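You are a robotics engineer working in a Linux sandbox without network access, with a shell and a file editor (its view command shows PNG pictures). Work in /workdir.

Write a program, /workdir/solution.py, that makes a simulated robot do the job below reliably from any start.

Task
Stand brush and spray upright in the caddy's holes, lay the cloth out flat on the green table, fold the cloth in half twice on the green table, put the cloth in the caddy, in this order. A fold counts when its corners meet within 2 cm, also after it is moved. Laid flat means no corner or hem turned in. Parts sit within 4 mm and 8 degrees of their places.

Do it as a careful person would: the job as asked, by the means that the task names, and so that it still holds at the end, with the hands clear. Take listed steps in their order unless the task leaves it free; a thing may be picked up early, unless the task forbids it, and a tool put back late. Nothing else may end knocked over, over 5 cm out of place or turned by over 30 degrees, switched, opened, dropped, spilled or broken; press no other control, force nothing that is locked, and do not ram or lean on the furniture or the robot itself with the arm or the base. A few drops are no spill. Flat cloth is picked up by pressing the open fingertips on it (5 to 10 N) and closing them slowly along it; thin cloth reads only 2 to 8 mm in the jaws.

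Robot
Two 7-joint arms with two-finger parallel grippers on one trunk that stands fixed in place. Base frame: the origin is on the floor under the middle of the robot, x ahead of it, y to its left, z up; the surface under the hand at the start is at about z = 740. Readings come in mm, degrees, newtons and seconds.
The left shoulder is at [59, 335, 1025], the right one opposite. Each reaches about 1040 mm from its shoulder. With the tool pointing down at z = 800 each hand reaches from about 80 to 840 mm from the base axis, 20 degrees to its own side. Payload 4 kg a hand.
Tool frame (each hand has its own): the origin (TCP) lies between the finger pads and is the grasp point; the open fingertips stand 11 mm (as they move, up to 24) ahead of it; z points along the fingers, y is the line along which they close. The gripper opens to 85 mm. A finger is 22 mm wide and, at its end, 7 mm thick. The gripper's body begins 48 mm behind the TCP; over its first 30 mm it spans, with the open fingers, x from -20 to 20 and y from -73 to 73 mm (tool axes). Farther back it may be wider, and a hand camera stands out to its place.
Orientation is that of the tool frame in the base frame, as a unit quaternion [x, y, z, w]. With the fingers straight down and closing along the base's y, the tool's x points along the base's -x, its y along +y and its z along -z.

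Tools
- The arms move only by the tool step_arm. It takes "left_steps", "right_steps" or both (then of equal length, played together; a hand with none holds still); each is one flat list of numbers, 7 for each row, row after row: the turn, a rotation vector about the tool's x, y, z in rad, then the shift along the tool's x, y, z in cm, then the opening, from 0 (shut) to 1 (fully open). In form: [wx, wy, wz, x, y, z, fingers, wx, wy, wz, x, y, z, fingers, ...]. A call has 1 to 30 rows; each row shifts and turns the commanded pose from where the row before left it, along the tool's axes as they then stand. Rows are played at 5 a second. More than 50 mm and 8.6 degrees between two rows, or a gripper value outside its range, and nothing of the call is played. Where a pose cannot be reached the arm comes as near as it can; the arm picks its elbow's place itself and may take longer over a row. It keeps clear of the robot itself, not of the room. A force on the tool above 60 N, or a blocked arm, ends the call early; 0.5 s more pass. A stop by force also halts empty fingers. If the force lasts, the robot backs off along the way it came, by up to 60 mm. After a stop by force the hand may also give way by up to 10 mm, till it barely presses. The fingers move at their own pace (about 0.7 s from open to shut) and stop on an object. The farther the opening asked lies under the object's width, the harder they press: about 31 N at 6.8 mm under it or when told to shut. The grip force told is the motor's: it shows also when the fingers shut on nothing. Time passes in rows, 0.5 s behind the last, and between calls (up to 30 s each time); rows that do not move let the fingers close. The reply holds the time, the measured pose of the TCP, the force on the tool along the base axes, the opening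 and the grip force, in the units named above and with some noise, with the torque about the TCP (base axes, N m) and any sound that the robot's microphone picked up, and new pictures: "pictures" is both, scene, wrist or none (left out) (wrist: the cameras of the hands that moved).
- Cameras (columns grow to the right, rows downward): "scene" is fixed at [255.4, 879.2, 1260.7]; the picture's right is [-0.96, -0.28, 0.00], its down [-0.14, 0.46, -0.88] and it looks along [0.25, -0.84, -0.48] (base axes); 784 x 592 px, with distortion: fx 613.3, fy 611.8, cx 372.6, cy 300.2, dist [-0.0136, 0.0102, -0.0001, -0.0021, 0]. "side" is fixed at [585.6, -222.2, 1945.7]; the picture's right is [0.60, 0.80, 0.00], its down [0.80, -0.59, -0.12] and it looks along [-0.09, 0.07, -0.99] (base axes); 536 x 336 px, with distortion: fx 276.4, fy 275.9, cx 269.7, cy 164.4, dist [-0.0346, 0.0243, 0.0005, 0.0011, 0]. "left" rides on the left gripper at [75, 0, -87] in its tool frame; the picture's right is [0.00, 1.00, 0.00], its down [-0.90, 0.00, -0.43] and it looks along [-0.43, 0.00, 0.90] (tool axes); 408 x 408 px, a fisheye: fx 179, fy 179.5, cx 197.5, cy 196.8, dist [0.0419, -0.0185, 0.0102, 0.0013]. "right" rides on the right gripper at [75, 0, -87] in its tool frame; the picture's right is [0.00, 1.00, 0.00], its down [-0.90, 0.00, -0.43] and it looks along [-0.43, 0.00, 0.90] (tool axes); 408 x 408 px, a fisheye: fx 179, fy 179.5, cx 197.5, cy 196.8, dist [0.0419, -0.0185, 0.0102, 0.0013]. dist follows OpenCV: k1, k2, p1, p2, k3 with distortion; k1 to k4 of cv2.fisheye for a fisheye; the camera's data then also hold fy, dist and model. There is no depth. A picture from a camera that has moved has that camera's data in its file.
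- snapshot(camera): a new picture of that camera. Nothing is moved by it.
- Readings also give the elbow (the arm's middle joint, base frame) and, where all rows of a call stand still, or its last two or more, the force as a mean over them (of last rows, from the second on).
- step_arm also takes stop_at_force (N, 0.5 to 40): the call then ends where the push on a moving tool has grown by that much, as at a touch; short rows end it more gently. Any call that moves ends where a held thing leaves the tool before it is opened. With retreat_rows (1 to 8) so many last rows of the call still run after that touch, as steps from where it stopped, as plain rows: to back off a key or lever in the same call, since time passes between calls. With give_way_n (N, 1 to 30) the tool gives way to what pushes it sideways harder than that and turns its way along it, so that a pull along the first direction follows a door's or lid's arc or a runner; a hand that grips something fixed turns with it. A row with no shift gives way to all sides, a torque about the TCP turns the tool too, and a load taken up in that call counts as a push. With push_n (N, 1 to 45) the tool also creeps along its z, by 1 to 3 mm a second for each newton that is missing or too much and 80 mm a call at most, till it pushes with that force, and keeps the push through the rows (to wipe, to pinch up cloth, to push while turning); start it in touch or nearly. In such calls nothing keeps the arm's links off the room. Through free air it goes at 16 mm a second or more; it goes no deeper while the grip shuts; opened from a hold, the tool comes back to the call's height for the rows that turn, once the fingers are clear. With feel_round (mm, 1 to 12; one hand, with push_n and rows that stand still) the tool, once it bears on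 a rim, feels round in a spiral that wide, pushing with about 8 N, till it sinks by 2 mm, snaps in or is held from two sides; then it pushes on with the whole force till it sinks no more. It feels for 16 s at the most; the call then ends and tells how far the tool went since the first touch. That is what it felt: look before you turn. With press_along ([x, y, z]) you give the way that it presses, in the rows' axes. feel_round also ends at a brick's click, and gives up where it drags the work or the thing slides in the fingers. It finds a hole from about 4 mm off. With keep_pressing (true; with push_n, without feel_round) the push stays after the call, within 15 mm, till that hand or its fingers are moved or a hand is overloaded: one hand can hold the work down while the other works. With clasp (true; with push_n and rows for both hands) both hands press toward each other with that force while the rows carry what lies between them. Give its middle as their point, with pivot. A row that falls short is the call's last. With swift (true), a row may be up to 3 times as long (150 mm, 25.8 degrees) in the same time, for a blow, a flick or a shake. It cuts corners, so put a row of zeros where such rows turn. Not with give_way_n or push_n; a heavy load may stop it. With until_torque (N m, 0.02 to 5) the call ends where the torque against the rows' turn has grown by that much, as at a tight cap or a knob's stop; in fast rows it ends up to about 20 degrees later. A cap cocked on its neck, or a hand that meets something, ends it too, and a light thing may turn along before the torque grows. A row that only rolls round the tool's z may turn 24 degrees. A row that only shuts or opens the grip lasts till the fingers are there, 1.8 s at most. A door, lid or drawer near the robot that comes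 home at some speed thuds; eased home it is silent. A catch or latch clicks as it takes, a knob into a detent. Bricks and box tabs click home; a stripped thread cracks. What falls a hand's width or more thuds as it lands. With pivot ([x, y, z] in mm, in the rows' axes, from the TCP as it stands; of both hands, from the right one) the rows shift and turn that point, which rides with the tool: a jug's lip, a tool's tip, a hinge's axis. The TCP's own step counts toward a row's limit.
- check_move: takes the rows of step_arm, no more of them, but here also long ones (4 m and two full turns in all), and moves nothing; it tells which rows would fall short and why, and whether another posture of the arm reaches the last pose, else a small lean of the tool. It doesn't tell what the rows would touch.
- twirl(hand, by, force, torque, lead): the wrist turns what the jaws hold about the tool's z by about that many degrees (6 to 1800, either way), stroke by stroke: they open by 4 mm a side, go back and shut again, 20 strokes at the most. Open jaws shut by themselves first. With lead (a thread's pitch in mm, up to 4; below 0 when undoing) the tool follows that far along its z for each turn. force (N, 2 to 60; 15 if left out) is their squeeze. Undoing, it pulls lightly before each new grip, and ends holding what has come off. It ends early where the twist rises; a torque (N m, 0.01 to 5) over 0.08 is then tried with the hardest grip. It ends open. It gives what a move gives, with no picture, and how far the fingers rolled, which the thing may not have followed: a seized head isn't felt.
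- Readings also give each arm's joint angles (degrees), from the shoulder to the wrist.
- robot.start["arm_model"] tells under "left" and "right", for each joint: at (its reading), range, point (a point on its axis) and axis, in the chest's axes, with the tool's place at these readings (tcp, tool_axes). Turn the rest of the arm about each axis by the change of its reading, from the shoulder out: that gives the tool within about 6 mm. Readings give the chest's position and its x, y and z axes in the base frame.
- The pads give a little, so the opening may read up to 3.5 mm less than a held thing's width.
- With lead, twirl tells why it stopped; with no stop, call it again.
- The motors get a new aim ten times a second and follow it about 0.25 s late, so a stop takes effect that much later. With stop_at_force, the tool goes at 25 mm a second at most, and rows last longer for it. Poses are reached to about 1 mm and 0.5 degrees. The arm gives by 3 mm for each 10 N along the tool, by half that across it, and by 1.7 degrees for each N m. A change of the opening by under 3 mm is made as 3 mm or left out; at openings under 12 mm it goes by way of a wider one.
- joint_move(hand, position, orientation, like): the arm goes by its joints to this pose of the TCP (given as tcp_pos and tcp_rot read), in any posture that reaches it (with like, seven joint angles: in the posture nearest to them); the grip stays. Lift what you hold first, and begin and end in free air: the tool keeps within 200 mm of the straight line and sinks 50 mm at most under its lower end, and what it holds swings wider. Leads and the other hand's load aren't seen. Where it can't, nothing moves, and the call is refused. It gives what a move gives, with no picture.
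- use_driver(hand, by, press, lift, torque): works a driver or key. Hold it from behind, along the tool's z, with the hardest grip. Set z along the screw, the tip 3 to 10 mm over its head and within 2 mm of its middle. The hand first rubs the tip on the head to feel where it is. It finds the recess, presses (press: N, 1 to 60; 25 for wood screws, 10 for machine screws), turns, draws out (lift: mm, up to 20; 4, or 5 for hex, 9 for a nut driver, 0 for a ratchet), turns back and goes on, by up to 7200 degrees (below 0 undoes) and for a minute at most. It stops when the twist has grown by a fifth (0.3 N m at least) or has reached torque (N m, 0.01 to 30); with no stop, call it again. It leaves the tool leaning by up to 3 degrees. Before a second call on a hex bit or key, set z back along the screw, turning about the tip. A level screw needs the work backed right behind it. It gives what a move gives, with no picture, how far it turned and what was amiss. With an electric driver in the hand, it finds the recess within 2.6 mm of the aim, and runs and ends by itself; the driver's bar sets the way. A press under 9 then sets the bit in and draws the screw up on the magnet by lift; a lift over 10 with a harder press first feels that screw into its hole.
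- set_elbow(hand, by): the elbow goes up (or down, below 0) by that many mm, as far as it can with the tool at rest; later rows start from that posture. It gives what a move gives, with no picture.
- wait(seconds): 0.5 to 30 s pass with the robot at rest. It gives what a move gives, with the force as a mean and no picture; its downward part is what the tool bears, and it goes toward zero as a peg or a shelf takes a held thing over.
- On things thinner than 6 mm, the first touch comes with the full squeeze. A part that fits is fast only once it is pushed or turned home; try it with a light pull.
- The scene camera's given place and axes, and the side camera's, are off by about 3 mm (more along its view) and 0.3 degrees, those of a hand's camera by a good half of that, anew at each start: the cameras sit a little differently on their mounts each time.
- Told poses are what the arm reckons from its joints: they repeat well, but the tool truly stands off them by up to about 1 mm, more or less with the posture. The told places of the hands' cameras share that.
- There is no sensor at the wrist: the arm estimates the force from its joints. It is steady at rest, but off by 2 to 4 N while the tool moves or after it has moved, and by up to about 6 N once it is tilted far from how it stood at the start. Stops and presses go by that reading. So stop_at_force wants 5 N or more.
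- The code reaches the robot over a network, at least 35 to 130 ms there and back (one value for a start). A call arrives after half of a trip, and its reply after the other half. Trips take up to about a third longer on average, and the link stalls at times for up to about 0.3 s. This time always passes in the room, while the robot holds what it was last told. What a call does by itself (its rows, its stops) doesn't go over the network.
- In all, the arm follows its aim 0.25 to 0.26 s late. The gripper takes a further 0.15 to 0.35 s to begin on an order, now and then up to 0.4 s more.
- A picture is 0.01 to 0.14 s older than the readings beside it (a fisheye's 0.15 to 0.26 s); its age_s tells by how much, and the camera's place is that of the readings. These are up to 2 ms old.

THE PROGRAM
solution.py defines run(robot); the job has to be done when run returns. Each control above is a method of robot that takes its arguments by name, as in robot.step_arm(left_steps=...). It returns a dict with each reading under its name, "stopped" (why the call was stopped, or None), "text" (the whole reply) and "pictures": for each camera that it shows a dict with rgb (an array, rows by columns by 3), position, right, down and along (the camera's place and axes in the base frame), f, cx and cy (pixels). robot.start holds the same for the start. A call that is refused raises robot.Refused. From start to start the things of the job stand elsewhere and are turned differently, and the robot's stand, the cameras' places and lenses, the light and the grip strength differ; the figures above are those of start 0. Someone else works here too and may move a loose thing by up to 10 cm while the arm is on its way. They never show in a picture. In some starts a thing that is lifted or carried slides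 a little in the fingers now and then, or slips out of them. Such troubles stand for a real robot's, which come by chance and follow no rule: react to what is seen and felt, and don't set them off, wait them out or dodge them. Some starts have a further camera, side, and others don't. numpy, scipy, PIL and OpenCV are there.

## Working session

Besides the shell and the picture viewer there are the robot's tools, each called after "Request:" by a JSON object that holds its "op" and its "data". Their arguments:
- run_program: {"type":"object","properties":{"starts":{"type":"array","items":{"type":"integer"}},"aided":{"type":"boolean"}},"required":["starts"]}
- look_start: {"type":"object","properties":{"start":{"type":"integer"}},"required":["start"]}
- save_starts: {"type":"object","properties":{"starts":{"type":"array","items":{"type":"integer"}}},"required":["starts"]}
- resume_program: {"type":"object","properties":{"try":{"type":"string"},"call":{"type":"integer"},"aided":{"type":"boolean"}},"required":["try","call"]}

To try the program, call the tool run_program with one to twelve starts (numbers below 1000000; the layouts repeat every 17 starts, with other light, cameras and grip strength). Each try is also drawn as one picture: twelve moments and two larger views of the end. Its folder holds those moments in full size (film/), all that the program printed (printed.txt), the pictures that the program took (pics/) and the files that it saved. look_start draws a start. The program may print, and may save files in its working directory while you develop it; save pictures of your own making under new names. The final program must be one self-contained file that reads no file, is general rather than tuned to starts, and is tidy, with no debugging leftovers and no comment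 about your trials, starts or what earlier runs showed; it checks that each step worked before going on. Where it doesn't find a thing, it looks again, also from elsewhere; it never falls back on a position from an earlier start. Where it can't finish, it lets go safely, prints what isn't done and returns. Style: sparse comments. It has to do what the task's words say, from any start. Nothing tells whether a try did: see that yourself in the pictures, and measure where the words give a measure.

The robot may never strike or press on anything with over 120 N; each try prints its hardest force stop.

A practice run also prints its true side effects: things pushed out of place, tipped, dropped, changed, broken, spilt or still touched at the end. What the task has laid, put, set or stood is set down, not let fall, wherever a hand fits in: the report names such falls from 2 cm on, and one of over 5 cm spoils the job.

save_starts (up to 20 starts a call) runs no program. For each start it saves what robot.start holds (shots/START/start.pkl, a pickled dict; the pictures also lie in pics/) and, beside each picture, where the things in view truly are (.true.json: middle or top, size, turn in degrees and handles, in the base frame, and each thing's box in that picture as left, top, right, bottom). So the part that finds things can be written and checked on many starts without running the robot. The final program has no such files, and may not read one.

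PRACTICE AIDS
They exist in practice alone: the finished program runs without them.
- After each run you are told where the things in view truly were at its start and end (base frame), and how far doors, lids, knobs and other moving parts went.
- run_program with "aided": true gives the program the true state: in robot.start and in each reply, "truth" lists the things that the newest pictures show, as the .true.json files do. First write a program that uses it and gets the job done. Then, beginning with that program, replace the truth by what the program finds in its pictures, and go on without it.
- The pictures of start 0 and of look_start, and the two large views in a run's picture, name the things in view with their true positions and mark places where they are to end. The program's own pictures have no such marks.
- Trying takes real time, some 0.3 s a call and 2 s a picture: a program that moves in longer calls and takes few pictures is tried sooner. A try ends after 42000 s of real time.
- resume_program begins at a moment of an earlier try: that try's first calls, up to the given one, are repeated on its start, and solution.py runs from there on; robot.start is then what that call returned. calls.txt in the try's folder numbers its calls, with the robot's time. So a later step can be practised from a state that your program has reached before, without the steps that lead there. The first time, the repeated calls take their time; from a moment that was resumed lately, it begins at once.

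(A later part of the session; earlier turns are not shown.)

```bash
cd /workdir && ls && ls dev && wc -l dev/*.py && cat mk.sh mx.sh sx.sh
```

```text
__pycache__
b2.py
b3.py
brief.py
crop.py
dev
mk.sh
mont.py
mx.sh
pics
runs
shots
show_truth.py
solution.py
start0
sx.sh
base.py
cloth.py
cloth_v1.py
dbg.py
e1.py
e2.py
e3.py
e4.py
exbase.py
exp_col.py
geom.py
hands.py
hang.py
items.py
job.py
job0.py
mock.py
mock6.py
mock7.py
motion.py
offline.py
old
see.py
shape.py
t1.py
t2.py
t3.py
t4.py
t5.py
t6.py
x1.py
x2.py
x3.py
x4.py
x5.py
xb.py
    83 dev/base.py
   328 dev/cloth.py
   315 dev/cloth_v1.py
    86 dev/dbg.py
    34 dev/e1.py
    25 dev/e2.py
    16 dev/e3.py
    35 dev/e4.py
    82 dev/exbase.py
    21 dev/exp_col.py
    67 dev/geom.py
    84 dev/hands.py
    39 dev/hang.py
   190 dev/items.py
    64 dev/job.py
    22 dev/job0.py
    98 dev/mock.py
    36 dev/mock6.py
    42 dev/mock7.py
   100 dev/motion.py
    15 dev/offline.py
   219 dev/see.py
   134 dev/shape.py
    31 dev/t1.py
    36 dev/t2.py
   110 dev/t3.py
    56 dev/t4.py
    40 dev/t5.py
   101 dev/t6.py
    25 dev/x1.py
    51 dev/x2.py
    53 dev/x3.py
    40 dev/x4.py
    50 dev/x5.py
    95 dev/xb.py
  2823 total
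#!/bin/sh
cd /workdir/dev; cat "$@" > ../solution.py; python3 -m py_compile ../solution.py && echo ok; date
#!/bin/sh
cd /workdir; ./mk.sh base.py motion.py geom.py shape.py see.py hang.py dbg.py hands.py items.py cloth.py job.py xb.py "$@"
#!/bin/sh
cd /workdir; d=$(ls -d runs/* | tail -1); date; echo $d; grep -v '^  #' $d/log.txt | cut -c1-230; grep '^  #' $d/log.txt | grep -i 'stopped\|short' | cut -c1-30,200-500; cp $d/close.png $d/plans.png /tmp/ 2>/dev/null
```

```bash
cd /workdir && cat dev/cloth.py
```

```text
# ---------------------------------------------------------------- handling the cloth

class Edge:
    """A stretch of the cloth between both hands."""

    def __init__(self, arms, apart=0):
        left, right = (arms.tip(h)[:2] for h in HANDS)
        self.centre, self.span, self.apart = (left + right) / 2, norm(left - right), apart
        self.line = 90 + wrap(heading(left - right) - 90)
        self.yaws = {h: arms.a[h][0] - self.line for h in HANDS}

    def at(self, centre, height, roll=0, line=90, span=None):
        """Leg that holds it level, the left hand toward line, with the wrists rolled ahead and leaning apart."""
        d = toward(line)
        return {h: tip_to(h, P(centre + OUT[h] * d * (span or self.span) / 2, TOP + height), self.yaws[h] + line,
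                          lean=perp(d) * roll - OUT[h] * d * self.apart) for h in HANDS}

    def lift(self, goal, height, span=None):
        """Legs that raise it and square it up on the way to a place."""
        return [self.at(self.centre + (goal - self.centre) * t, height * share, line=self.line + (90 - self.line) * t,
                        span=self.span + ((span or self.span) - self.span) * min(1, 2 * t))
                for t, share in ((0.03, 0.3), (0.15, 0.85), (0.4, 1), (0.7, 1), (1, 1))]


class ClothHands(Bench):
    def shape(self, h, z=1.5):
        return Shape(self.look(h), (self.near - 40, self.far, self.right, self.left + 40), TOP + z)

    def view(self, h, xy, height=420, yaw=180, z=1.5):
        """The cloth from straight above, by one hand's camera; an idle hand goes out of the way."""
        idle = [k for k in HANDS if not self.holds(k)]
        self.move(*self.rise(idle, 110), {k: self.camera_over(k, xy, height, yaw) if k == h else self.park(k) for k in idle}, REST)
        return self.shape(h, z)

    def survey(self, at, z):
        for h in HANDS:
            self.untangle(h)
        for elsewhere in (vec(480, self.mid + 200), self.caddy.centre, vec(660, self.mid)):
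            for _ in range(2):
                s = self.view("left" if at[1] > -100 else "right", at, z=z)
                if not s.area or (s.whole and norm(s.centre - at) < 130):
                    break
                at = s.centre
            if s.area:
                self.find_caddy([Sight(self.look("right"))], again=True)
                return s
            at = elsewhere
        raise Trouble("the cloth is not to be seen")

    def grip_at(self, h, xy, yaw, pitch=0, then=None, step=180):
        """Place and angles for a pinch, with both fingertips level; None where the hand does not get to it."""
        holes = [self.caddy.hole(side) for side in (1, -1)]
        if not self.on_table(xy, 15) or min(norm(xy - p) for p in holes) < 85:
            return None
        yaw = pick_yaw(h, xy, yaw, step, then, INWARD[h], holes)
        ways = (vec(yaw, pitch + p, 0) for p in sorted(range(-15, 16, 5), key=abs))
        return next(((xy, a) for a in ways if in_reach(h, P(xy, TOP), a)), None)

    def pinch(self, grips, width, pile=0, seen=None):
        """Press the open fingertips on the cloth and close them along it, unless it has left where it was seen."""
        def at(height, w=None):
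            ahead = TIP - 13 * (width / 85) ** 2.6
            return {h: to(P(xy, TOP + height + abs(a[1]) / 5) - ahead * pose_rot(a)[:, 2], a, w) for h, (xy, a) in grips.items()}
        idle = [h for h in HANDS if not self.holds(h)]
        self.move(*self.rise(idle, 90), {**{h: self.park(h) for h in idle}, **at(110, width)}, *([REST] if seen else []))
        if seen and self.shape(next(iter(grips))).beyond(seen) > 700:
            log("   moved!")  #D
            return False
        self.move(at(pile + 22), {**at(pile + 4), "speed": 100})
        widths = (width, width, *np.linspace(width, 10 + 0.75 * pile, round(width / 8) + 1))
        self.move(*[{h: to(w=w) for h in grips} for w in widths], push_n=7)
        self.move({h: to(self.p[h] + UP * 3.5) for h in grips}, {h: to(w=0) for h in grips})
        if any(self.last[h + "_grasp_force"] < 8 for h in grips):
            self.move({h: to(self.p[h] + UP * 2) for h in grips}, {"rows": 4})
        log("   pinched", *[self.width(h) for h in grips])  #D
        return all(self.holds(h) for h in grips)

    def let_go(self, hands, width=26):
        self.move({h: to(w=width) for h in hands}, {"rows": 2}, {h: to(self.p[h] - self.R[h][:, 2] * 55) for h in hands}, speed=120)

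    def put_down(self):
        """Lower whatever the hands hold to the table and let it go."""
        shut = [h for h in HANDS if self.w[h] == 0]
        high = [h for h in shut if self.holds(h) and self.tip(h)[2] > TOP + 30]
        if high:
            self.move(*self.rise(shut, 110), {h: tip_to(h, vec(480, self.mid + OUT[h] * 90, TOP + 20), self.a[h][0]) for h in high})
        if shut:
            self.let_go(shut)

    def draw(self, edge, path, speed, y=0):
        """Take an edge through places (from the table's near edge, height, roll); tells whether it is still held."""
        if all(map(self.holds, HANDS)):
            self.move(*[edge.at(vec(self.near + x, self.mid + y), *pose) for x, *pose in path], speed=speed)
        return all(map(self.holds, HANDS))

    def comb_place(self, h):
        return vec(self.near - 60, self.mid + OUT[h] * 140)

    @staticmethod
    def comb(hang, roll=0):
        """A path that draws a hanging hem over the table's near edge, so that no corner lands pointing ahead."""
        return [(-62, hang + 20, roll), (-60, hang + 2, roll), (-25, hang - 42, roll), (60, hang - 53, roll)]


class Unfolding(ClothHands):
    tried, relaid = (), 0

    def reach_in(self, h, point, aim, back, w=None):
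        """Pose of a nearly level hand, camera below, that stands back from a point."""
        yaw = INWARD[h] + OUT[h] * aim
        a = leaned(yaw, toward(yaw) * 76)
        return to(point - back * pose_rot(a)[:, 2], a, w)

    def sight_tip(self, h, top, height):
        """Find the lowest corner of the hanging cloth from two sides."""
        views = []
        for _ in range(4):
            self.move({h: self.reach_in(h, P(top, height + 50), (-25, 15)[len(views)], 125, 85)}, REST)
            cam = self.look(h)
            tips = hanging_tips(cam, top)
            was, height = height, np.clip(tips[0][2] if tips else height + 90, TOP + 100, top[2] - 170)
            if tips and height < was + 45:
                views.append((cam.p, tips))
            if len(views) == 2:
                return lowest_tip(views, top), height
        return None, height

    def catch_corner(self, h):
        """Let the cloth hang from hand h and take its lowest corner with the other hand."""
        f, here = other(h), self.tip(h)
        top, height = vec(520, self.mid + (25 if h == "left" else -15), TOP + 520), TOP + 170
        legs = [{h: tip_to(h, top, INWARD[h]), f: self.reach_in(f, P(top, height + 50), -25, 125, 85)}, {"rows": 3}]
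        if here[2] < TOP + 300:
            over = here if here[1] < self.mid - 170 else (here + top) / 2
            legs.insert(0, {h: tip_to(h, P(over, TOP + 350), (self.a[h][0] + INWARD[h]) / 2),
                            f: to(vec(480, self.mid + OUT[f] * 270, TOP + 270), (INWARD[f], 0, 0), 85)})
        self.move(*legs)
        for back in (8, -4, -4):
            if not self.holds(h):
                break
            tip, height = self.sight_tip(f, top, height)
            note(self, "hang")  #D
            log("   tip", tip)  #D
            if tip is not None:
                grip = tip + unit(top - tip) * 27
                self.move({f: self.reach_in(f, grip, 5, 80)}, {f: self.reach_in(f, grip, 5, back), "speed": 120}, {f: to(w=0)})
                if self.holds(f):
                    return self.holds(h)
                self.move({f: to(w=85)}, {"rows": 1}, {f: self.reach_in(f, grip, 5, 125)})
        return False

    def stretch(self, edge, centre, height, most):
        """Move the hands apart till the edge is taut, and take that for its span."""
        self.move(edge.at(centre, height, span=most), stop_at_force=5, speed=25)
        edge.span = Edge(self).span - 5
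        log("   taut", edge.span, "of", most)  #D

    def lay_doubled(self, h):
        """From a point in hand h and the corner below it, lay the cloth down doubled, so that a side corner shows."""
        f, edge = other(h), Edge(self)
        edge.yaws = {k: INWARD[k] - 90 for k in HANDS}
        span, middle = norm(self.tip(h) - self.p[f]), (self.tip(h) + self.tip(f)) / 2
        start, end = vec(720, self.mid + 10), vec(max(345, self.near + 60), self.mid + 10)
        legs = []
        for t in (1 / 3, 2 / 3):
            c, d = middle + (P(start, TOP + 290) - middle) * t, rot((1, 0, 0), -OUT[h] * 90 * t) @ UP * (span - 35) / 2
            legs.append({h: tip_to(h, c + d, INWARD[h]), f: tip_to(f, c - d, INWARD[f], lean=toward(INWARD[f]) * 76 * (1 - t))})
        self.move(*legs, edge.at(start, 290, span=span - 25))
        if all(map(self.holds, HANDS)):
            self.stretch(edge, start, 290, span + 15)
            self.move(*[edge.at(start + (end - start) * t, z) for t, z in ((0.2, 256), (0.53, 147), (0.86, 41), (1, 6))], speed=200)
        return self.holds(f) and self.tip(f)[2] < TOP + 20

    def lay_flat(self, way, span=None):
        """Lift the two held corners with the hem taut between them, and lay the cloth out behind them."""
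        edge = Edge(self)
        start = vec(self.near + 60 if way > 0 else 770, self.mid)
        self.move(*edge.lift(start, 315, span or SIDE - 80), {"rows": 2})
        if span:
            edge.span = span
        elif all(map(self.holds, HANDS)):
            self.stretch(edge, start, 315, SIDE - 40)
        if way > 0:
            path = self.comb(278) + [(190, 175), (290, 70), (340, 26)]
        else:
            path = [(x - self.near, z) for x, z in ((765, 285), (680, 258), (550, 160), (430, 65), (375, 26))]
        # The hem hangs below the fingers: a step back lays it down pointing outward.
        if self.draw(edge, path, 200) and self.draw(edge, [(path[-1][0] - 28 * way, 4)], 80) and span:
            spread = ((0, 0), (0, 0), (0, 0), *((w / 2, w) for w in (14, 24, 33, 41, 47, 52, 56)), (36, 56), (45, 56), (54, 56), (62, 56))
            self.move(*[{h: to(self.p[h] + vec(way * x, 0, 0), w=w) for h in HANDS} for x, w in spread], push_n=6)

    def corner_grip(self, s, h, tip, inward, then=None):
        depth = next((d for d in range(28, 58, 2) if s.footing(tip + inward * d, heading(inward), 40) > 0.7), 58)
        return self.grip_at(h, tip + inward * depth, heading(inward), then=then)

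    def side_corner(self, s, h):
        """Tip and inward direction of the corner that lies one hem from the corner in hand h."""
        here = self.tip(h)[:2]
        corners = [q for q in s.corners if q.worth > 0.3 and SIDE - 75 < norm(here - q.tip) < SIDE
                   and max(side @ unit(here - q.tip) for side in q.sides) > 0.9 and q.tip[0] > s.c[:, 0].max() - 25]
        if corners:
            best = max(corners, key=lambda q: q.worth)
            return best.tip, best.inward
        tip = s.c[s.c[:, 0] > s.c[:, 0].max() - 3].mean(0)
        return (tip, vec(-1, 0)) if 190 < norm(here - tip) < SIDE + 5 and tip[0] > here[0] + 100 else None

    def unfold(self, h):
        """With some of the cloth in hand h, work toward two neighbouring corners and lay it out by them."""
        for _ in range(3):
            f = other(h)
            if not self.catch_corner(h):
                return
            if norm(self.tip(h) - self.p[f]) < 290:
                self.move({h: to(w=40)}, {"rows": 2}, {h: self.park(h)})
            elif self.lay_doubled(h):
                self.let_go([h], 30)
                s = self.view(h, vec(self.tip(f)[0] + 150, self.mid + OUT[h] * 20), 330, 180 + OUT[h] * 45)
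                corner = s.area and self.side_corner(s, f)
                grip = corner and self.corner_grip(s, h, *corner, then=(self.comb_place(h), OUT[h] * 50))
                note(self, "tent", s, [grip] if grip else [])  #D
                if grip:
                    return self.pinch({h: grip}, 40) and self.lay_flat(1)
            else:
                return
            h = f

    def hem_grips(self, s):
        """Grips just inside two sound corners with a whole hem between them, the way to lay and the span."""
        found = []
        for p, q in ((p, q) for p in s.corners for q in s.corners if min(p.worth, q.worth) > 0.4):
            d, length = unit(q.tip - p.tip), norm(q.tip - p.tip)
            if not SIDE - 32 < length < SIDE + 12 or p.sides[0] @ d < 0.95 or q.sides[1] @ d > -0.95:
                continue
            way = 1 if d[1] > -0.2 else -1
            line, grips = 90 + wrap(heading(d * way) - 90), {}
            for h, c, along, across in (("right" if way > 0 else "left", p, *p.sides), ("left" if way > 0 else "right", q, *q.sides[::-1])):
                later = self.comb_place(h) if way > 0 else vec(375, self.mid + OUT[h] * 140)
                grips[h] = self.grip_at(h, c.tip + along * 14 + across * 30, line, then=(later, 90 - line))
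            if all(grips.values()):
                worth = p.worth * q.worth + 0.1 * way + 0.05 * abs(d[1]) - max(0, SIDE - 4 - length) / 60
                found.append((worth, grips, way, np.clip(length, SIDE - 8, SIDE) - 28))
        return max(found, key=lambda x: x[0])[1:] if found else None

    def any_grip(self, s):
        """A hand and its grip on the most promising corner of the outline."""
        found = []
        spots = [(q.tip, q.inward, q.worth + 0.1 * q.seen + norm(q.tip - s.centre) / 500) for q in s.corners]
        for tip, inward, worth in spots + [(s.centre + (28, 0), vec(-1, 0), -0.5)]:
            for h in HANDS:
                grip = self.corner_grip(s, h, tip, inward)
                if grip and abs(self.caddy.room(grip[0]) + 2) > 40:
                    again = sum(norm(grip[0] - xy) < 25 for xy in self.tried)
                    found.append((worth - norm(grip[0] - SHOULDER[h]) / 3000 - 0.5 * again, h, grip))
        if not found:
            raise Trouble("the cloth is out of reach")
        return max(found, key=lambda x: x[0])[1:]

    def open_out(self, s):
        hem = self.hem_grips(s) if self.relaid < 4 and s.area > 0.62 * SIDE ** 2 else None
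        self.relaid = self.relaid + 1 if hem else 0
        if hem:
            note(self, "relay%d" % hem[1], s, hem[0].values())  #D
            if self.pinch(hem[0], 40):
                self.lay_flat(*hem[1:])
        else:
            h, grip = self.any_grip(s)
            self.tried += (grip[0],)
            note(self, "first", s, [grip])  #D
            if self.pinch({h: grip}, 40, 10 * (self.caddy.room(grip[0]) < 0)):
                self.unfold(h)


class Folding(ClothHands):
    def halve(self, s):
        """Pinch both ends of the middle line, lift the cloth till it hangs doubled and lay it down so."""
        ends = max(s.middle_lines(), key=lambda ends: ends[0][1] - ends[1][1])
        d = unit(ends[0] - ends[1])
        grips = {h: self.grip_at(h, s.rim(p, -OUT[h] * d) - OUT[h] * d * 13, heading(d), then=(self.comb_place(h), 90 - heading(d)))
                 for h, p in zip(HANDS, ends)}
        note(self, "halve", s, [g for g in grips.values() if g])  #D
        if not all(grips.values()):
            return self.open_out(s)
        if self.pinch(grips, 40, 0, s):
            edge = Edge(self)
            self.move(*edge.lift(vec(self.near + 40, self.mid), 175))
            self.draw(edge, self.comb(142, 18) + [(150, 45, 25), (240, 12, 30)], 140)

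    def quarter(self, s):
        ends = max(s.middle_lines(), key=lambda ends: ends[0][0] - ends[1][0])
        d = unit(ends[0] - ends[1])
        grips = {h: self.grip_at(h, s.rim(p, -OUT[h] * d) - OUT[h] * d * 17, heading(d) + 180, -12 * OUT[h], step=360)
                 for h, p in zip(HANDS, ends)}
        note(self, "quarter", s, [g for g in grips.values() if g])  #D
        if not all(grips.values()):
            return self.open_out(s)
        if self.pinch(grips, 64, 3, s):
            edge = Edge(self, 12)
            self.move(edge.at(edge.centre, 120, line=edge.line), *edge.lift(vec(self.near + 60, self.mid + 20), 170)[1:], speed=180)
            self.draw(edge, self.comb(130, 22) + [(120, 42, 38), (180, 18, 45)], 130, 20)
            self.facing = 0

    def stow(self, s, h="right"):
        """Pinch the last fold and tow the packet by it, round to the tray and over its wall."""
        fold, back = max(s.middle_lines(), key=lambda ends: (ends[0] - ends[1]) @ toward(self.facing))
        d, caddy = unit(fold - back), self.caddy
        grip = self.grip_at(h, s.rim(fold, -d) - d * 23, heading(d) + 270, step=360)
        note(self, "stow", s, [grip] if grip else [])  #D
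        if not grip:
            return self.open_out(s)
        if not self.pinch({h: grip}, 64, 8, s):
            return
        here = grip[0]
        route = [(caddy.at(0, caddy.HALF + 35), 70, 0), (caddy.at(0, caddy.HALF - 40), 70, 10), (caddy.at(0, -55), 22, 30)]
        if d @ unit(route[0][0] - here) < 0.7:
            route = [(here + d * 65 - perp(d) * 25, 30, 0), (here + d * 85 - perp(d) * 90, 35, 0), (caddy.at(45, caddy.HALF + 85), 45, 0)] + route
        tail, legs = here - d * 90, []
        for xy, height, roll in route:
            for p in np.linspace(here, xy, 12):
                tail = p + unit(tail - p) * 90
            here, ahead = xy, unit(xy - tail)
            legs.append({h: tip_to(h, P(xy, TOP + height), heading(ahead) + 270, lean=-ahead * roll)})
        self.move(*legs[:-3], legs[-3], speed=110)  #D
        self.robot.snapshot(camera="scene"); note(self, "wall")  #D
        legs = legs[-2:]  #D
        self.move(*legs, speed=110)
        self.facing = self.a[h][0] - 270
```

```bash
cd /workdir && cat dev/job.py dev/hands.py
```

```text
# ---------------------------------------------------------------- the job

class Job(ItemWork, Unfolding, Folding):
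    STEPS = ("stand the brush in the caddy", "stand the spray in the caddy", "lay the cloth out flat",
             "fold the cloth in half", "fold the cloth a second time", "put the cloth in the caddy")
    done = 0

    def stage(self, s):
        """How many of the cloth's four steps its outline bears out."""
        corners, stray = s.quad()
        sides = np.sort(np.linalg.norm(corners - np.roll(corners, 1, 0), axis=1))
        skew = abs(norm(corners[0] - corners[2]) - norm(corners[1] - corners[3]))
        tc = np.array(self.robot.cloth["own_corners"]) if self.robot.cloth else np.zeros((4, 3))  #D
        gaps = np.sort([norm(tc[i] - tc[j]) for i in range(4) for j in range(i)]).round()  #D
        log("   stage? area %.3f stray %.1f skew %.1f whole %s" % (s.area / SIDE ** 2, stray, skew, s.whole), sides, "gaps", gaps, "open", self.robot.cloth and self.robot.cloth["lies_open"])  #D
        if not s.whole:
            return 0
        if sides[0] > SIDE - 15 and s.area > 0.955 * SIDE ** 2 and stray < 8 and skew < 15:
            return 1
        if sides[0] > 142 and sides[1] < 167 and SIDE - 18 < sides[2] and sides[3] < SIDE + 12 and stray < 10:
            return 2
        if sides[0] > 135 and sides[3] < 171 and stray < 20:
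            return 4 if all(self.caddy.room(p) < 0 for p in corners) else 3
        return 0

    def stand_items(self):
        self.raise_elbows()
        self.find_fixtures()
        self.places = {item: self.locate(item) for item in (BRUSH, SPRAY)}
        sights = self.sights
        for item in self.places:
            self.sights = sights
            self.stand_in_hole(item)
            self.done += 1

    def do_cloth(self, stage=0):
        at = vec(480, self.mid + 120 * (not stage))
        for _ in range(30):
            s = self.survey(at, (1.5, 3, 6, 10)[stage])
            seen = self.stage(s)
            stage = seen if seen <= stage + 1 else 0
            self.done = 2 + stage
            if stage == 4 or self.robot.t > 400:  #D
                note(self, "end%d" % stage, s)  #D
                return  #D
            if stage == 4:
                return
            (self.open_out, self.halve, self.quarter, self.stow)[stage](s)
            self.put_down()
            at = (vec(self.near + 270, self.mid), vec(self.near + 180, self.mid), vec(self.near + 130, self.mid + 20), self.caddy.centre)[stage]
        raise Trouble("the cloth would not take its shape")


def run(robot):
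    robot = Spy(robot)  #D
    job = Job(robot)
    try:
        job.stand_items()
        job.do_cloth()
    except Trouble as e:
        log("TROUBLE", e)
    log("end real", _time.time() - _T0, "t", robot.t, "done", job.done)  #D


# ---------------------------------------------------------------- what all steps share

class Trouble(Exception):
    pass


class Bench(Arms):
    """The robot at its table."""
    caddy = None

    def tip(self, h):
        return self.p[h] + TIP * self.R[h][:, 2]

    def holds(self, h):
        return self.w[h] == 0 and self.width(h) > 0.5

    def on_table(self, xy, margin=0):
        return self.near + margin < xy[0] < self.far - margin and self.right + margin < xy[1] < self.left - margin

    def park(self, h):
        at = vec(400, self.mid + OUT[h] * 330, TOP + 300)
        return to(at, vec(pick_yaw(h, at, 180 + OUT[h] * 60, now=self.a[h][0]), 0, 0))

    def camera_over(self, h, xy, height, yaw):
        return tip_to(h, P(xy + toward(yaw) * 75, TOP + height - 87 - TIP), yaw, 85)

    def rise(self, hands, height):
        low = {h: to(P(self.p[h], TOP + height)) for h in hands if self.p[h][2] < TOP + height - 10}
        return [low] if low else []

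    def raise_elbows(self):
        for h in HANDS:
            if abs(self.last[h + "_joint angles"][2]) > 15:
                self.read(self.robot.set_elbow(hand=h, by=200))

    def untangle(self, h):
        """Bring an empty arm whose wrist has flipped or whose elbow has sunk back to its plain posture."""
        joints = self.last[h + "_joint angles"]
        if joints[5] < 0 or abs(joints[2]) > 50:
            self.move(*self.rise([h], 110), {h: self.park(h)})
            try:
                reply = self.robot.joint_move(hand=h, position=self.p[h].tolist(), like=[5 * OUT[h], 10, 0, 100, 0, 70, -90],
                                              orientation=Rot.from_matrix(pose_rot((INWARD[h], 0, 0))).as_quat().tolist())
            except self.robot.Refused:
                return
            self.a[h] = vec(INWARD[h], 0, 0)
            self.read(reply)

    def look_around(self, turn=0):
        """Pictures of the whole table, from other places at each turn."""
        x, y = ((530, 0), (620, 60), (440, -50))[turn % 3]
        self.move(*self.rise(HANDS, 220), {"left": self.camera_over("left", vec(x - 30, y + 200), 470, 270),
                                           "right": self.camera_over("right", vec(x, y - 320), 470, 90)}, REST)
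        self.sights = [Sight(self.look(name)) for name in ("right", "left", "scene")]

    def find_caddy(self, sights, again=False):
        """Finds the caddy anew, or with again only where it seems moved; gives the picture that shows it."""
        for sight in sights:
            if again and share_seen([sight], self.caddy.solids()) > 0.85:
                return sight
            caddy = self.caddy and self.caddy.refit(sight)
            if not caddy or share_seen([sight], caddy.solids()) < 0.8:
                caddy = Caddy.find(sight, (self.near, self.far, self.right, self.left))
            if caddy:
                self.caddy, self.mid = caddy, max(0, caddy.centre[1] + Caddy.HALF + 215)
                return sight

    def find_fixtures(self):
        for turn in range(3):
            self.look_around(turn)
            edges = find_table(self.sights[:2])
            if edges:
                self.near, self.far, self.right, self.left = edges
                sight = self.find_caddy(self.sights[:2])
                if sight:
                    break
        else:
            raise Trouble("the table or the caddy is not to be seen")
        bores = {side: find_hole(sight.cam, self.caddy.hole(side), np.arange(11, 20, 0.5))[1] for side in (1, -1)}
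        narrow = min(bores, key=bores.get)
        self.side = {BRUSH: narrow, SPRAY: -narrow}
        log("table", edges, "caddy", self.caddy.centre, self.caddy.yaw, bores, "true", T(self.robot, "green table")["top"], T(self.robot, "caddy")["centre"])  #D
```

```bash
cd /workdir && cat dev/base.py dev/motion.py dev/geom.py dev/shape.py
```

```text
import math
import numpy as np
import cv2
from scipy import ndimage
from scipy.spatial.transform import Rotation as Rot

HANDS = ("left", "right")
UP = np.array([0.0, 0.0, 1.0])
R_DOWN = np.diag([-1.0, 1.0, -1.0])
TOP = 740.0
SIDE = 315.0


def vec(*a):
    return np.array(a, float)


def unit(v):
    v = np.asarray(v, float)
    return v / (np.linalg.norm(v) + 1e-12)


def norm(v):
    return float(np.linalg.norm(v))


def rot(axis, deg):
    return Rot.from_rotvec(unit(axis) * math.radians(deg)).as_matrix()


class Cam:
    def __init__(self, pic):
        self.rgb = np.ascontiguousarray(pic["rgb"])
        self.p = np.array(pic["position"], float)
        u, _, vt = np.linalg.svd(np.array([pic["right"], pic["down"], pic["along"]], float))
        self.R = u @ vt
        self.f = np.array([pic["f"], pic.get("fy", pic["f"])], float)
        self.c = np.array([pic["cx"], pic["cy"]], float)
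        self.fish = pic.get("model") == "fisheye"
        self.k = np.zeros(5)
        k = np.ravel(pic.get("dist", []))
        self.k[:len(k)] = k
        self.h, self.w = self.rgb.shape[:2]

    def _bend(self, t):
        k, s = self.k, t * t
        return t * (1 + s * (k[0] + s * (k[1] + s * (k[2] + s * k[3]))))

    def _warp(self, xy):
        k = self.k
        x, y = xy[..., 0], xy[..., 1]
        s = np.minimum(x * x + y * y, 3.0)
        g = 1 + s * (k[0] + s * (k[1] + s * k[4]))
        return np.stack([x * g + 2 * k[2] * x * y + k[3] * (s + 2 * x * x),
                         y * g + k[2] * (s + 2 * y * y) + 2 * k[3] * x * y], -1)

    def project(self, P):
        q = (np.asarray(P, float) - self.p) @ self.R.T
        if self.fish:
            r = np.hypot(q[..., 0], q[..., 1]) + 1e-9
            xy = q[..., :2] * (self._bend(np.minimum(np.arctan2(r, q[..., 2]), 1.6)) / r)[..., None]
        else:
            xy = self._warp(q[..., :2] / np.maximum(q[..., 2:], 1e-3))
        return xy * self.f + self.c

    def rays(self, uv):
        xy = (np.asarray(uv, float) - self.c) / self.f
        if self.fish:
            r = np.hypot(xy[..., 0], xy[..., 1]) + 1e-9
            grid = np.linspace(0, 1.7, 600)
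            t = np.interp(r, self._bend(grid), grid)
            q = np.concatenate([xy * (np.sin(t) / r)[..., None], np.cos(t)[..., None]], -1)
        else:
            g = xy.copy()
            for _ in range(6):
                g += xy - self._warp(g)
            q = np.concatenate([g, np.ones_like(g[..., :1])], -1)
            q /= np.linalg.norm(q, axis=-1, keepdims=True)
        return q @ self.R

    def on_plane(self, uv, z):
        d = self.rays(uv)
        return self.p + d * ((z - self.p[2]) / np.minimum(d[..., 2], -1e-3))[..., None]


SHOULDER = {"left": vec(59, 335), "right": vec(59, -335)}
OUT = {"left": 1, "right": -1}
INWARD = {"left": 270, "right": 90}
REST = {"rows": 2}


def pose_rot(a):
    lean = Rot.from_rotvec(np.radians([a[2], a[1], 0.0])).as_matrix()
    return rot(UP, a[0]) @ R_DOWN @ lean


def pose_angles(R, near):
    z = R.T @ -UP
    s = math.hypot(z[0], z[1])
    t = math.degrees(math.atan2(s, z[2])) / max(s, 1e-9)
    pitch, roll = -z[0] * t, z[1] * t
    flat = R @ pose_rot((0, pitch, roll)).T
    yaw = math.degrees(math.atan2(flat[1, 0], flat[0, 0]))
    return vec(near + (yaw - near + 180) % 360 - 180, pitch, roll)


def to(p=None, a=None, w=None):
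    return {"p": p, "a": a, "w": w}


class Arms:
    def __init__(self, robot):
        self.robot = robot
        self.p, self.R, self.a, self.w = {}, {}, {h: vec(0, 0, 0) for h in HANDS}, {}
        self.read(robot.start)
        for h in HANDS:
            self.w[h] = min(85.0, self.width(h))
            az = self.azimuth(h, self.p[h])
            j7 = self.last[h + "_joint angles"][6] * (1 if h == "left" else -1)
            self.a[h] = pose_angles(self.R[h], az + 180 - j7)

    @staticmethod
    def azimuth(h, p):
        d = p[:2] - SHOULDER[h]
        return math.degrees(math.atan2(d[1], d[0]))

    def read(self, r):
        self.last = r
        for h in HANDS:
            self.p[h] = vec(*r[h + "_tcp_pos"])
            self.R[h] = Rot.from_quat(r[h + "_tcp_rot"]).as_matrix()
            self.a[h] = pose_angles(self.R[h], self.a[h][0])
        return r

    def width(self, h):
        return self.last[h + "_width"]

    def force(self, h):
        return vec(*self.last[h + "_force"])

    def look(self, name):
        return Cam(self.robot.snapshot(camera=name)["pictures"][name])

    def move(self, *legs, speed=230.0, **opts):
        """Each leg is a dict of hand -> to(...), with optional 'rows' or 'speed'."""
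        hands = [h for h in HANDS if any(h in leg for leg in legs)]
        at = {h: (self.p[h], self.a[h], self.w[h]) for h in hands}
        path = {h: [] for h in hands}
        for leg in legs:
            goal, n = {}, leg.get("rows", 1)
            for h in hands:
                t = leg.get(h, to())
                p = at[h][0] if t["p"] is None else np.array(t["p"], float)
                a = at[h][1] if t["a"] is None else np.pad(np.ravel(t["a"]).astype(float), (0, 3))[:3]
                goal[h] = (p, a, at[h][2] if t["w"] is None else t["w"])
                n = max(n, math.ceil(norm(p - at[h][0]) / min(47.0, leg.get("speed", speed) / 5)),
                        math.ceil((norm(a[1:] - at[h][1][1:]) ** 2 * 1.2 + (a[0] - at[h][1][0]) ** 2) ** 0.5 / 7.6))
            for h in hands:
                for i in range(1, n + 1):
                    path[h].append(tuple(u + (v - u) * i / n for u, v in zip(at[h], goal[h])))
            at = goal
        total = len(path[hands[0]])
        size = math.ceil(total / math.ceil(total / 30))
        prev = {h: (self.p[h], self.R[h]) for h in hands}
        for k in range(0, total, size):
            steps = {}
            for h in hands:
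                p0, R0 = prev[h]
                rows = []
                for p, a, w in path[h][k:k + size]:
                    R = pose_rot(a)
                    turn, shift = Rot.from_matrix(R0.T @ R).as_rotvec(), R0.T @ (p - p0) / 10
                    rows += [*turn, *shift, min(1.0, max(0.0, w / 85))]
                    p0, R0 = p, R
                prev[h] = (p0, R0)
                steps[h + "_steps"] = [round(float(x), 5) for x in rows]
            r = self.robot.step_arm(**steps, **opts)
            for h in hands:
                _, self.a[h], self.w[h] = path[h][min(total, k + size) - 1]
            self.read(r)
            if r["stopped"]:
                break
        return r


TIP = 24.0


def P(xy, z):
    return vec(xy[0], xy[1], z)


def heading(d):
    return math.degrees(math.atan2(d[1], d[0]))


def toward(deg):
    return vec(math.cos(math.radians(deg)), math.sin(math.radians(deg)))


def wrap(deg):
    return (deg + 180) % 360 - 180


def perp(d):
    return vec(-d[1], d[0])


def other(h):
    return "right" if h == "left" else "left"


def leaned(yaw, lean):
    """Angles of a tool whose fingers point along the horizontal vector lean, by its length in degrees."""
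    t = pose_rot((yaw, 0, 0)).T @ P(lean, 0)
    return vec(yaw, t[0], -t[1])


def in_reach(h, tip, a):
    z = pose_rot(a)[:, 2]
    d = tip - (310 + TIP) * z - P(SHOULDER[h], 1025)
    L = norm(d)
    if not 265 < L < 715:
        return False
    rise = math.asin(d[2] / L) - math.acos((L * L + 314 ** 2 - 421 ** 2) / (2 * L * 314))
    return P(unit(d[:2]) * math.cos(rise), math.sin(rise)) @ z > math.cos(math.radians(110))


def tip_to(h, tip, yaw, w=None, lean=(0, 0)):
    """Fingertips to a point; the tool leans outward or inward as far as the reach asks for."""
    out = unit(tip[:2] - SHOULDER[h])
    ways = (leaned(yaw, vec(*lean) + out * deg) for deg in sorted(range(-24, 64, 3), key=abs))
    a = next((a for a in ways if in_reach(h, tip, a)), leaned(yaw, vec(*lean)))
    return to(tip - TIP * pose_rot(a)[:, 2], a, w)


def yaw_margin(h, xy, yaw):
    return 180 - abs(yaw - Arms.azimuth(h, xy) - 180)


def pick_yaw(h, xy, yaw, step=180, then=None, now=None, shun=()):
    """Of the equivalent yaws, one that keeps the camera off the shunned places and the wrist off its ends,
    also after a later (place, turn)."""
    def worth(y):
        m = yaw_margin(h, xy, y)
        if then is not None:
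            m = min(m, yaw_margin(h, then[0], y + then[1]))
        blocked = any(norm(xy[:2] - toward(y) * 75 - p) < 60 for p in shun)
        return min(m, 30) - (0 if now is None else abs(y - now) / 20) + m / 100 - 25 * blocked
    return max((yaw % step + step * k for k in range(-360 // step, 720 // step)), key=worth)


def plan_grid(box, z, res):
    X, Y = np.meshgrid(np.arange(box[0], box[1], res), np.arange(box[2], box[3], res), indexing="ij")
    return np.stack([X, Y, np.full(X.shape, z)], -1)


def plan_view(cam, box, z, res=1.0):
    uv = cam.project(plan_grid(box, z, res)).astype(np.float32)
    return cv2.remap(cam.rgb, uv[..., 0], uv[..., 1], cv2.INTER_LINEAR).astype(np.float32)


def blueness(f):
    s = f.sum(-1) + 30
    return np.minimum((f[..., 2] - f[..., 1]) / s, (f[..., 2] - f[..., 0]) / s - 0.04)


def disc(r):
    return cv2.getStructuringElement(cv2.MORPH_ELLIPSE, (2 * r + 1, 2 * r + 1))


def fit_line(q):
    m = q.mean(0)
    d = np.linalg.eigh(np.cov((q - m).T))[1][:, 1]
    return m, d * (1 if d @ (q[-1] - q[0]) >= 0 else -1)


def cross_lines(a, b):
    return a[0] + a[1] * np.linalg.solve(np.array([a[1], -b[1]]).T, b[0] - a[0])[0]


class Corner:
    def __init__(self, c, seen, i):
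        n = len(c)
        self.i, self.sides, self.runs, lines = i, [], [], []
        for sg in (1, -1):
            q = c[(i + sg * np.arange(5, min(310, n // 2))) % n]
            k = 12
            while k + 4 <= len(q):
                m, d = fit_line(q[:k + 4])
                if np.abs((q[:k + 4] - m) @ perp(d)).max() > 1.3 + k / 60:
                    break
                k += 4
            lines.append(fit_line(q[:min(k, 45)]))
            self.sides.append(lines[-1][1])
            self.runs.append(k + 5)
        self.angle = math.degrees(math.acos(np.clip(self.sides[0] @ self.sides[1], -1, 1)))
        self.tip, self.blunt = c[i], 8.0
        if 25 < self.angle < 150:
            x = cross_lines(*lines)
            self.blunt = float(np.linalg.norm(c[(i + np.arange(-8, 9)) % n] - x, axis=1).min())
            if self.blunt < 7:
                self.tip = x
        self.inward = unit(perp(self.sides[0]) - perp(self.sides[1]) + self.sides[0] + self.sides[1])
        self.seen = bool(seen[(i + np.arange(-25, 26)) % n].all())
        self.worth = (math.exp(-((self.angle - 89) / 16) ** 2) * min(1, min(self.runs) / 55) ** 1.5
                      * (0.7 + 0.3 * min(1, max(self.runs) / 80)) / (1 + (self.blunt / 5.5) ** 4) * self.seen)


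class Shape:
    """The cloth's outline on the table's plane, with its corners."""

    def __init__(self, cam, box, z):
        self.origin = vec(box[0], box[2])
        self.image = cv2.GaussianBlur(plan_view(cam, box, z), (0, 0), 1.0)
        blue = blueness(self.image) > 0.048
        mask = cv2.morphologyEx(blue.astype(np.uint8), cv2.MORPH_CLOSE, disc(1))
        found = cv2.findContours(mask, cv2.RETR_EXTERNAL, cv2.CHAIN_APPROX_NONE)[0]
        best = max(found, key=cv2.contourArea, default=None)
        self.area = 0.0 if best is None else cv2.contourArea(best)
        self.corners, self.whole = [], False
        if self.area < 600:
            self.area = 0.0
            return
        self.mask = cv2.drawContours(np.zeros_like(mask), [best], -1, 1, -1)
        c = best[:, 0, ::-1].astype(float)
        if np.sum(c[:, 0] * np.roll(c[:, 1], -1) - c[:, 1] * np.roll(c[:, 0], -1)) < 0:
            c = c[::-1]
        c = sum(np.roll(c, k, 0) for k in (-1, 0, 1)) / 3
        c = np.r_[c, c[:1]]
        s = np.r_[0, np.cumsum(np.linalg.norm(np.diff(c, axis=0), axis=1))]
        c = np.stack([np.interp(np.arange(0, s[-1]), s, c[:, k]) for k in (0, 1)], -1)
        light = self.image.sum(-1)
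        hidden = (light < 0.3 * np.median(light[light > 90])) & (cv2.dilate(self.mask, disc(2)) == 0)
        hidden[[0, -1]] = hidden[:, [0, -1]] = True
        hidden = cv2.dilate(hidden.astype(np.uint8), disc(9))
        seen = hidden[tuple(np.round(c).astype(int).T)] == 0
        self.whole = bool(seen.all())
        self.c = c = c + self.origin
        self.centre = np.argwhere(self.mask).mean(0) + self.origin
        a, b = np.roll(c, -12, 0) - c, np.roll(c, 12, 0) - c
        inner = np.degrees(np.arctan2(a[:, 0] * b[:, 1] - a[:, 1] * b[:, 0], (a * b).sum(1))) % 360
        least = np.min([np.roll(inner, k) for k in range(-9, 10)], 0)
        self.corners = [Corner(c, seen, i) for i in np.flatnonzero((inner == least) & (inner < 145))]

    def covers(self, pts):
        k = np.round(np.asarray(pts) - self.origin).astype(int).reshape(-1, 2)
        inside = ((k >= 0) & (k < self.mask.shape)).all(1)
        return np.where(inside, self.mask[tuple(np.clip(k, 0, np.array(self.mask.shape) - 1).T)], 0)

    def footing(self, xy, yaw, width):
        """The smaller share of a fingertip that would stand on cloth."""
        d = toward(yaw)
        along = np.arange(-10, 11, 2.0)[:, None] * d
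        return min(self.covers(xy + along + perp(d) * s * (width / 2 + 3.5)).mean() for s in (1, -1))

    def rim(self, xy, inward):
        """Where a line through a point near the outline enters the cloth."""
        line = xy + np.arange(-20, 25, 0.5)[:, None] * inward
        return line[np.argmax(self.covers(line))]

    def beyond(self, earlier):
        """The area that lies outside an earlier outline."""
        return int((self.mask & (1 - cv2.dilate(earlier.mask, disc(7)))).sum()) if self.area else math.inf

    def middle_lines(self):
        corners = self.quad()[0]
        middles = (corners + np.roll(corners, 1, 0)) / 2
        return [(middles[k], middles[k - 2]) for k in range(4)]

    def quad(self):
        """The four outermost corners, counterclockwise, and how far the outline strays from their sides."""
        box = cv2.boxPoints(cv2.minAreaRect(self.c.astype(np.float32))).astype(float)
        box = box[np.argsort([heading(p - self.centre) for p in box])]
        pts = []
        for k in range(4):
            out = unit(unit(box[k] - box[k - 1]) + unit(box[k] - box[(k + 1) % 4]))
            p = self.c[np.argmax(self.c @ out)]
            near = [q.tip for q in self.corners if norm(q.tip - p) < 8]
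            pts.append(near[0] if near else p)
        pts = np.array(pts)
        poly = pts.astype(np.float32)
        stray = max(abs(cv2.pointPolygonTest(poly, (float(x), float(y)), True)) for x, y in self.c[::3])
        return pts, stray
```

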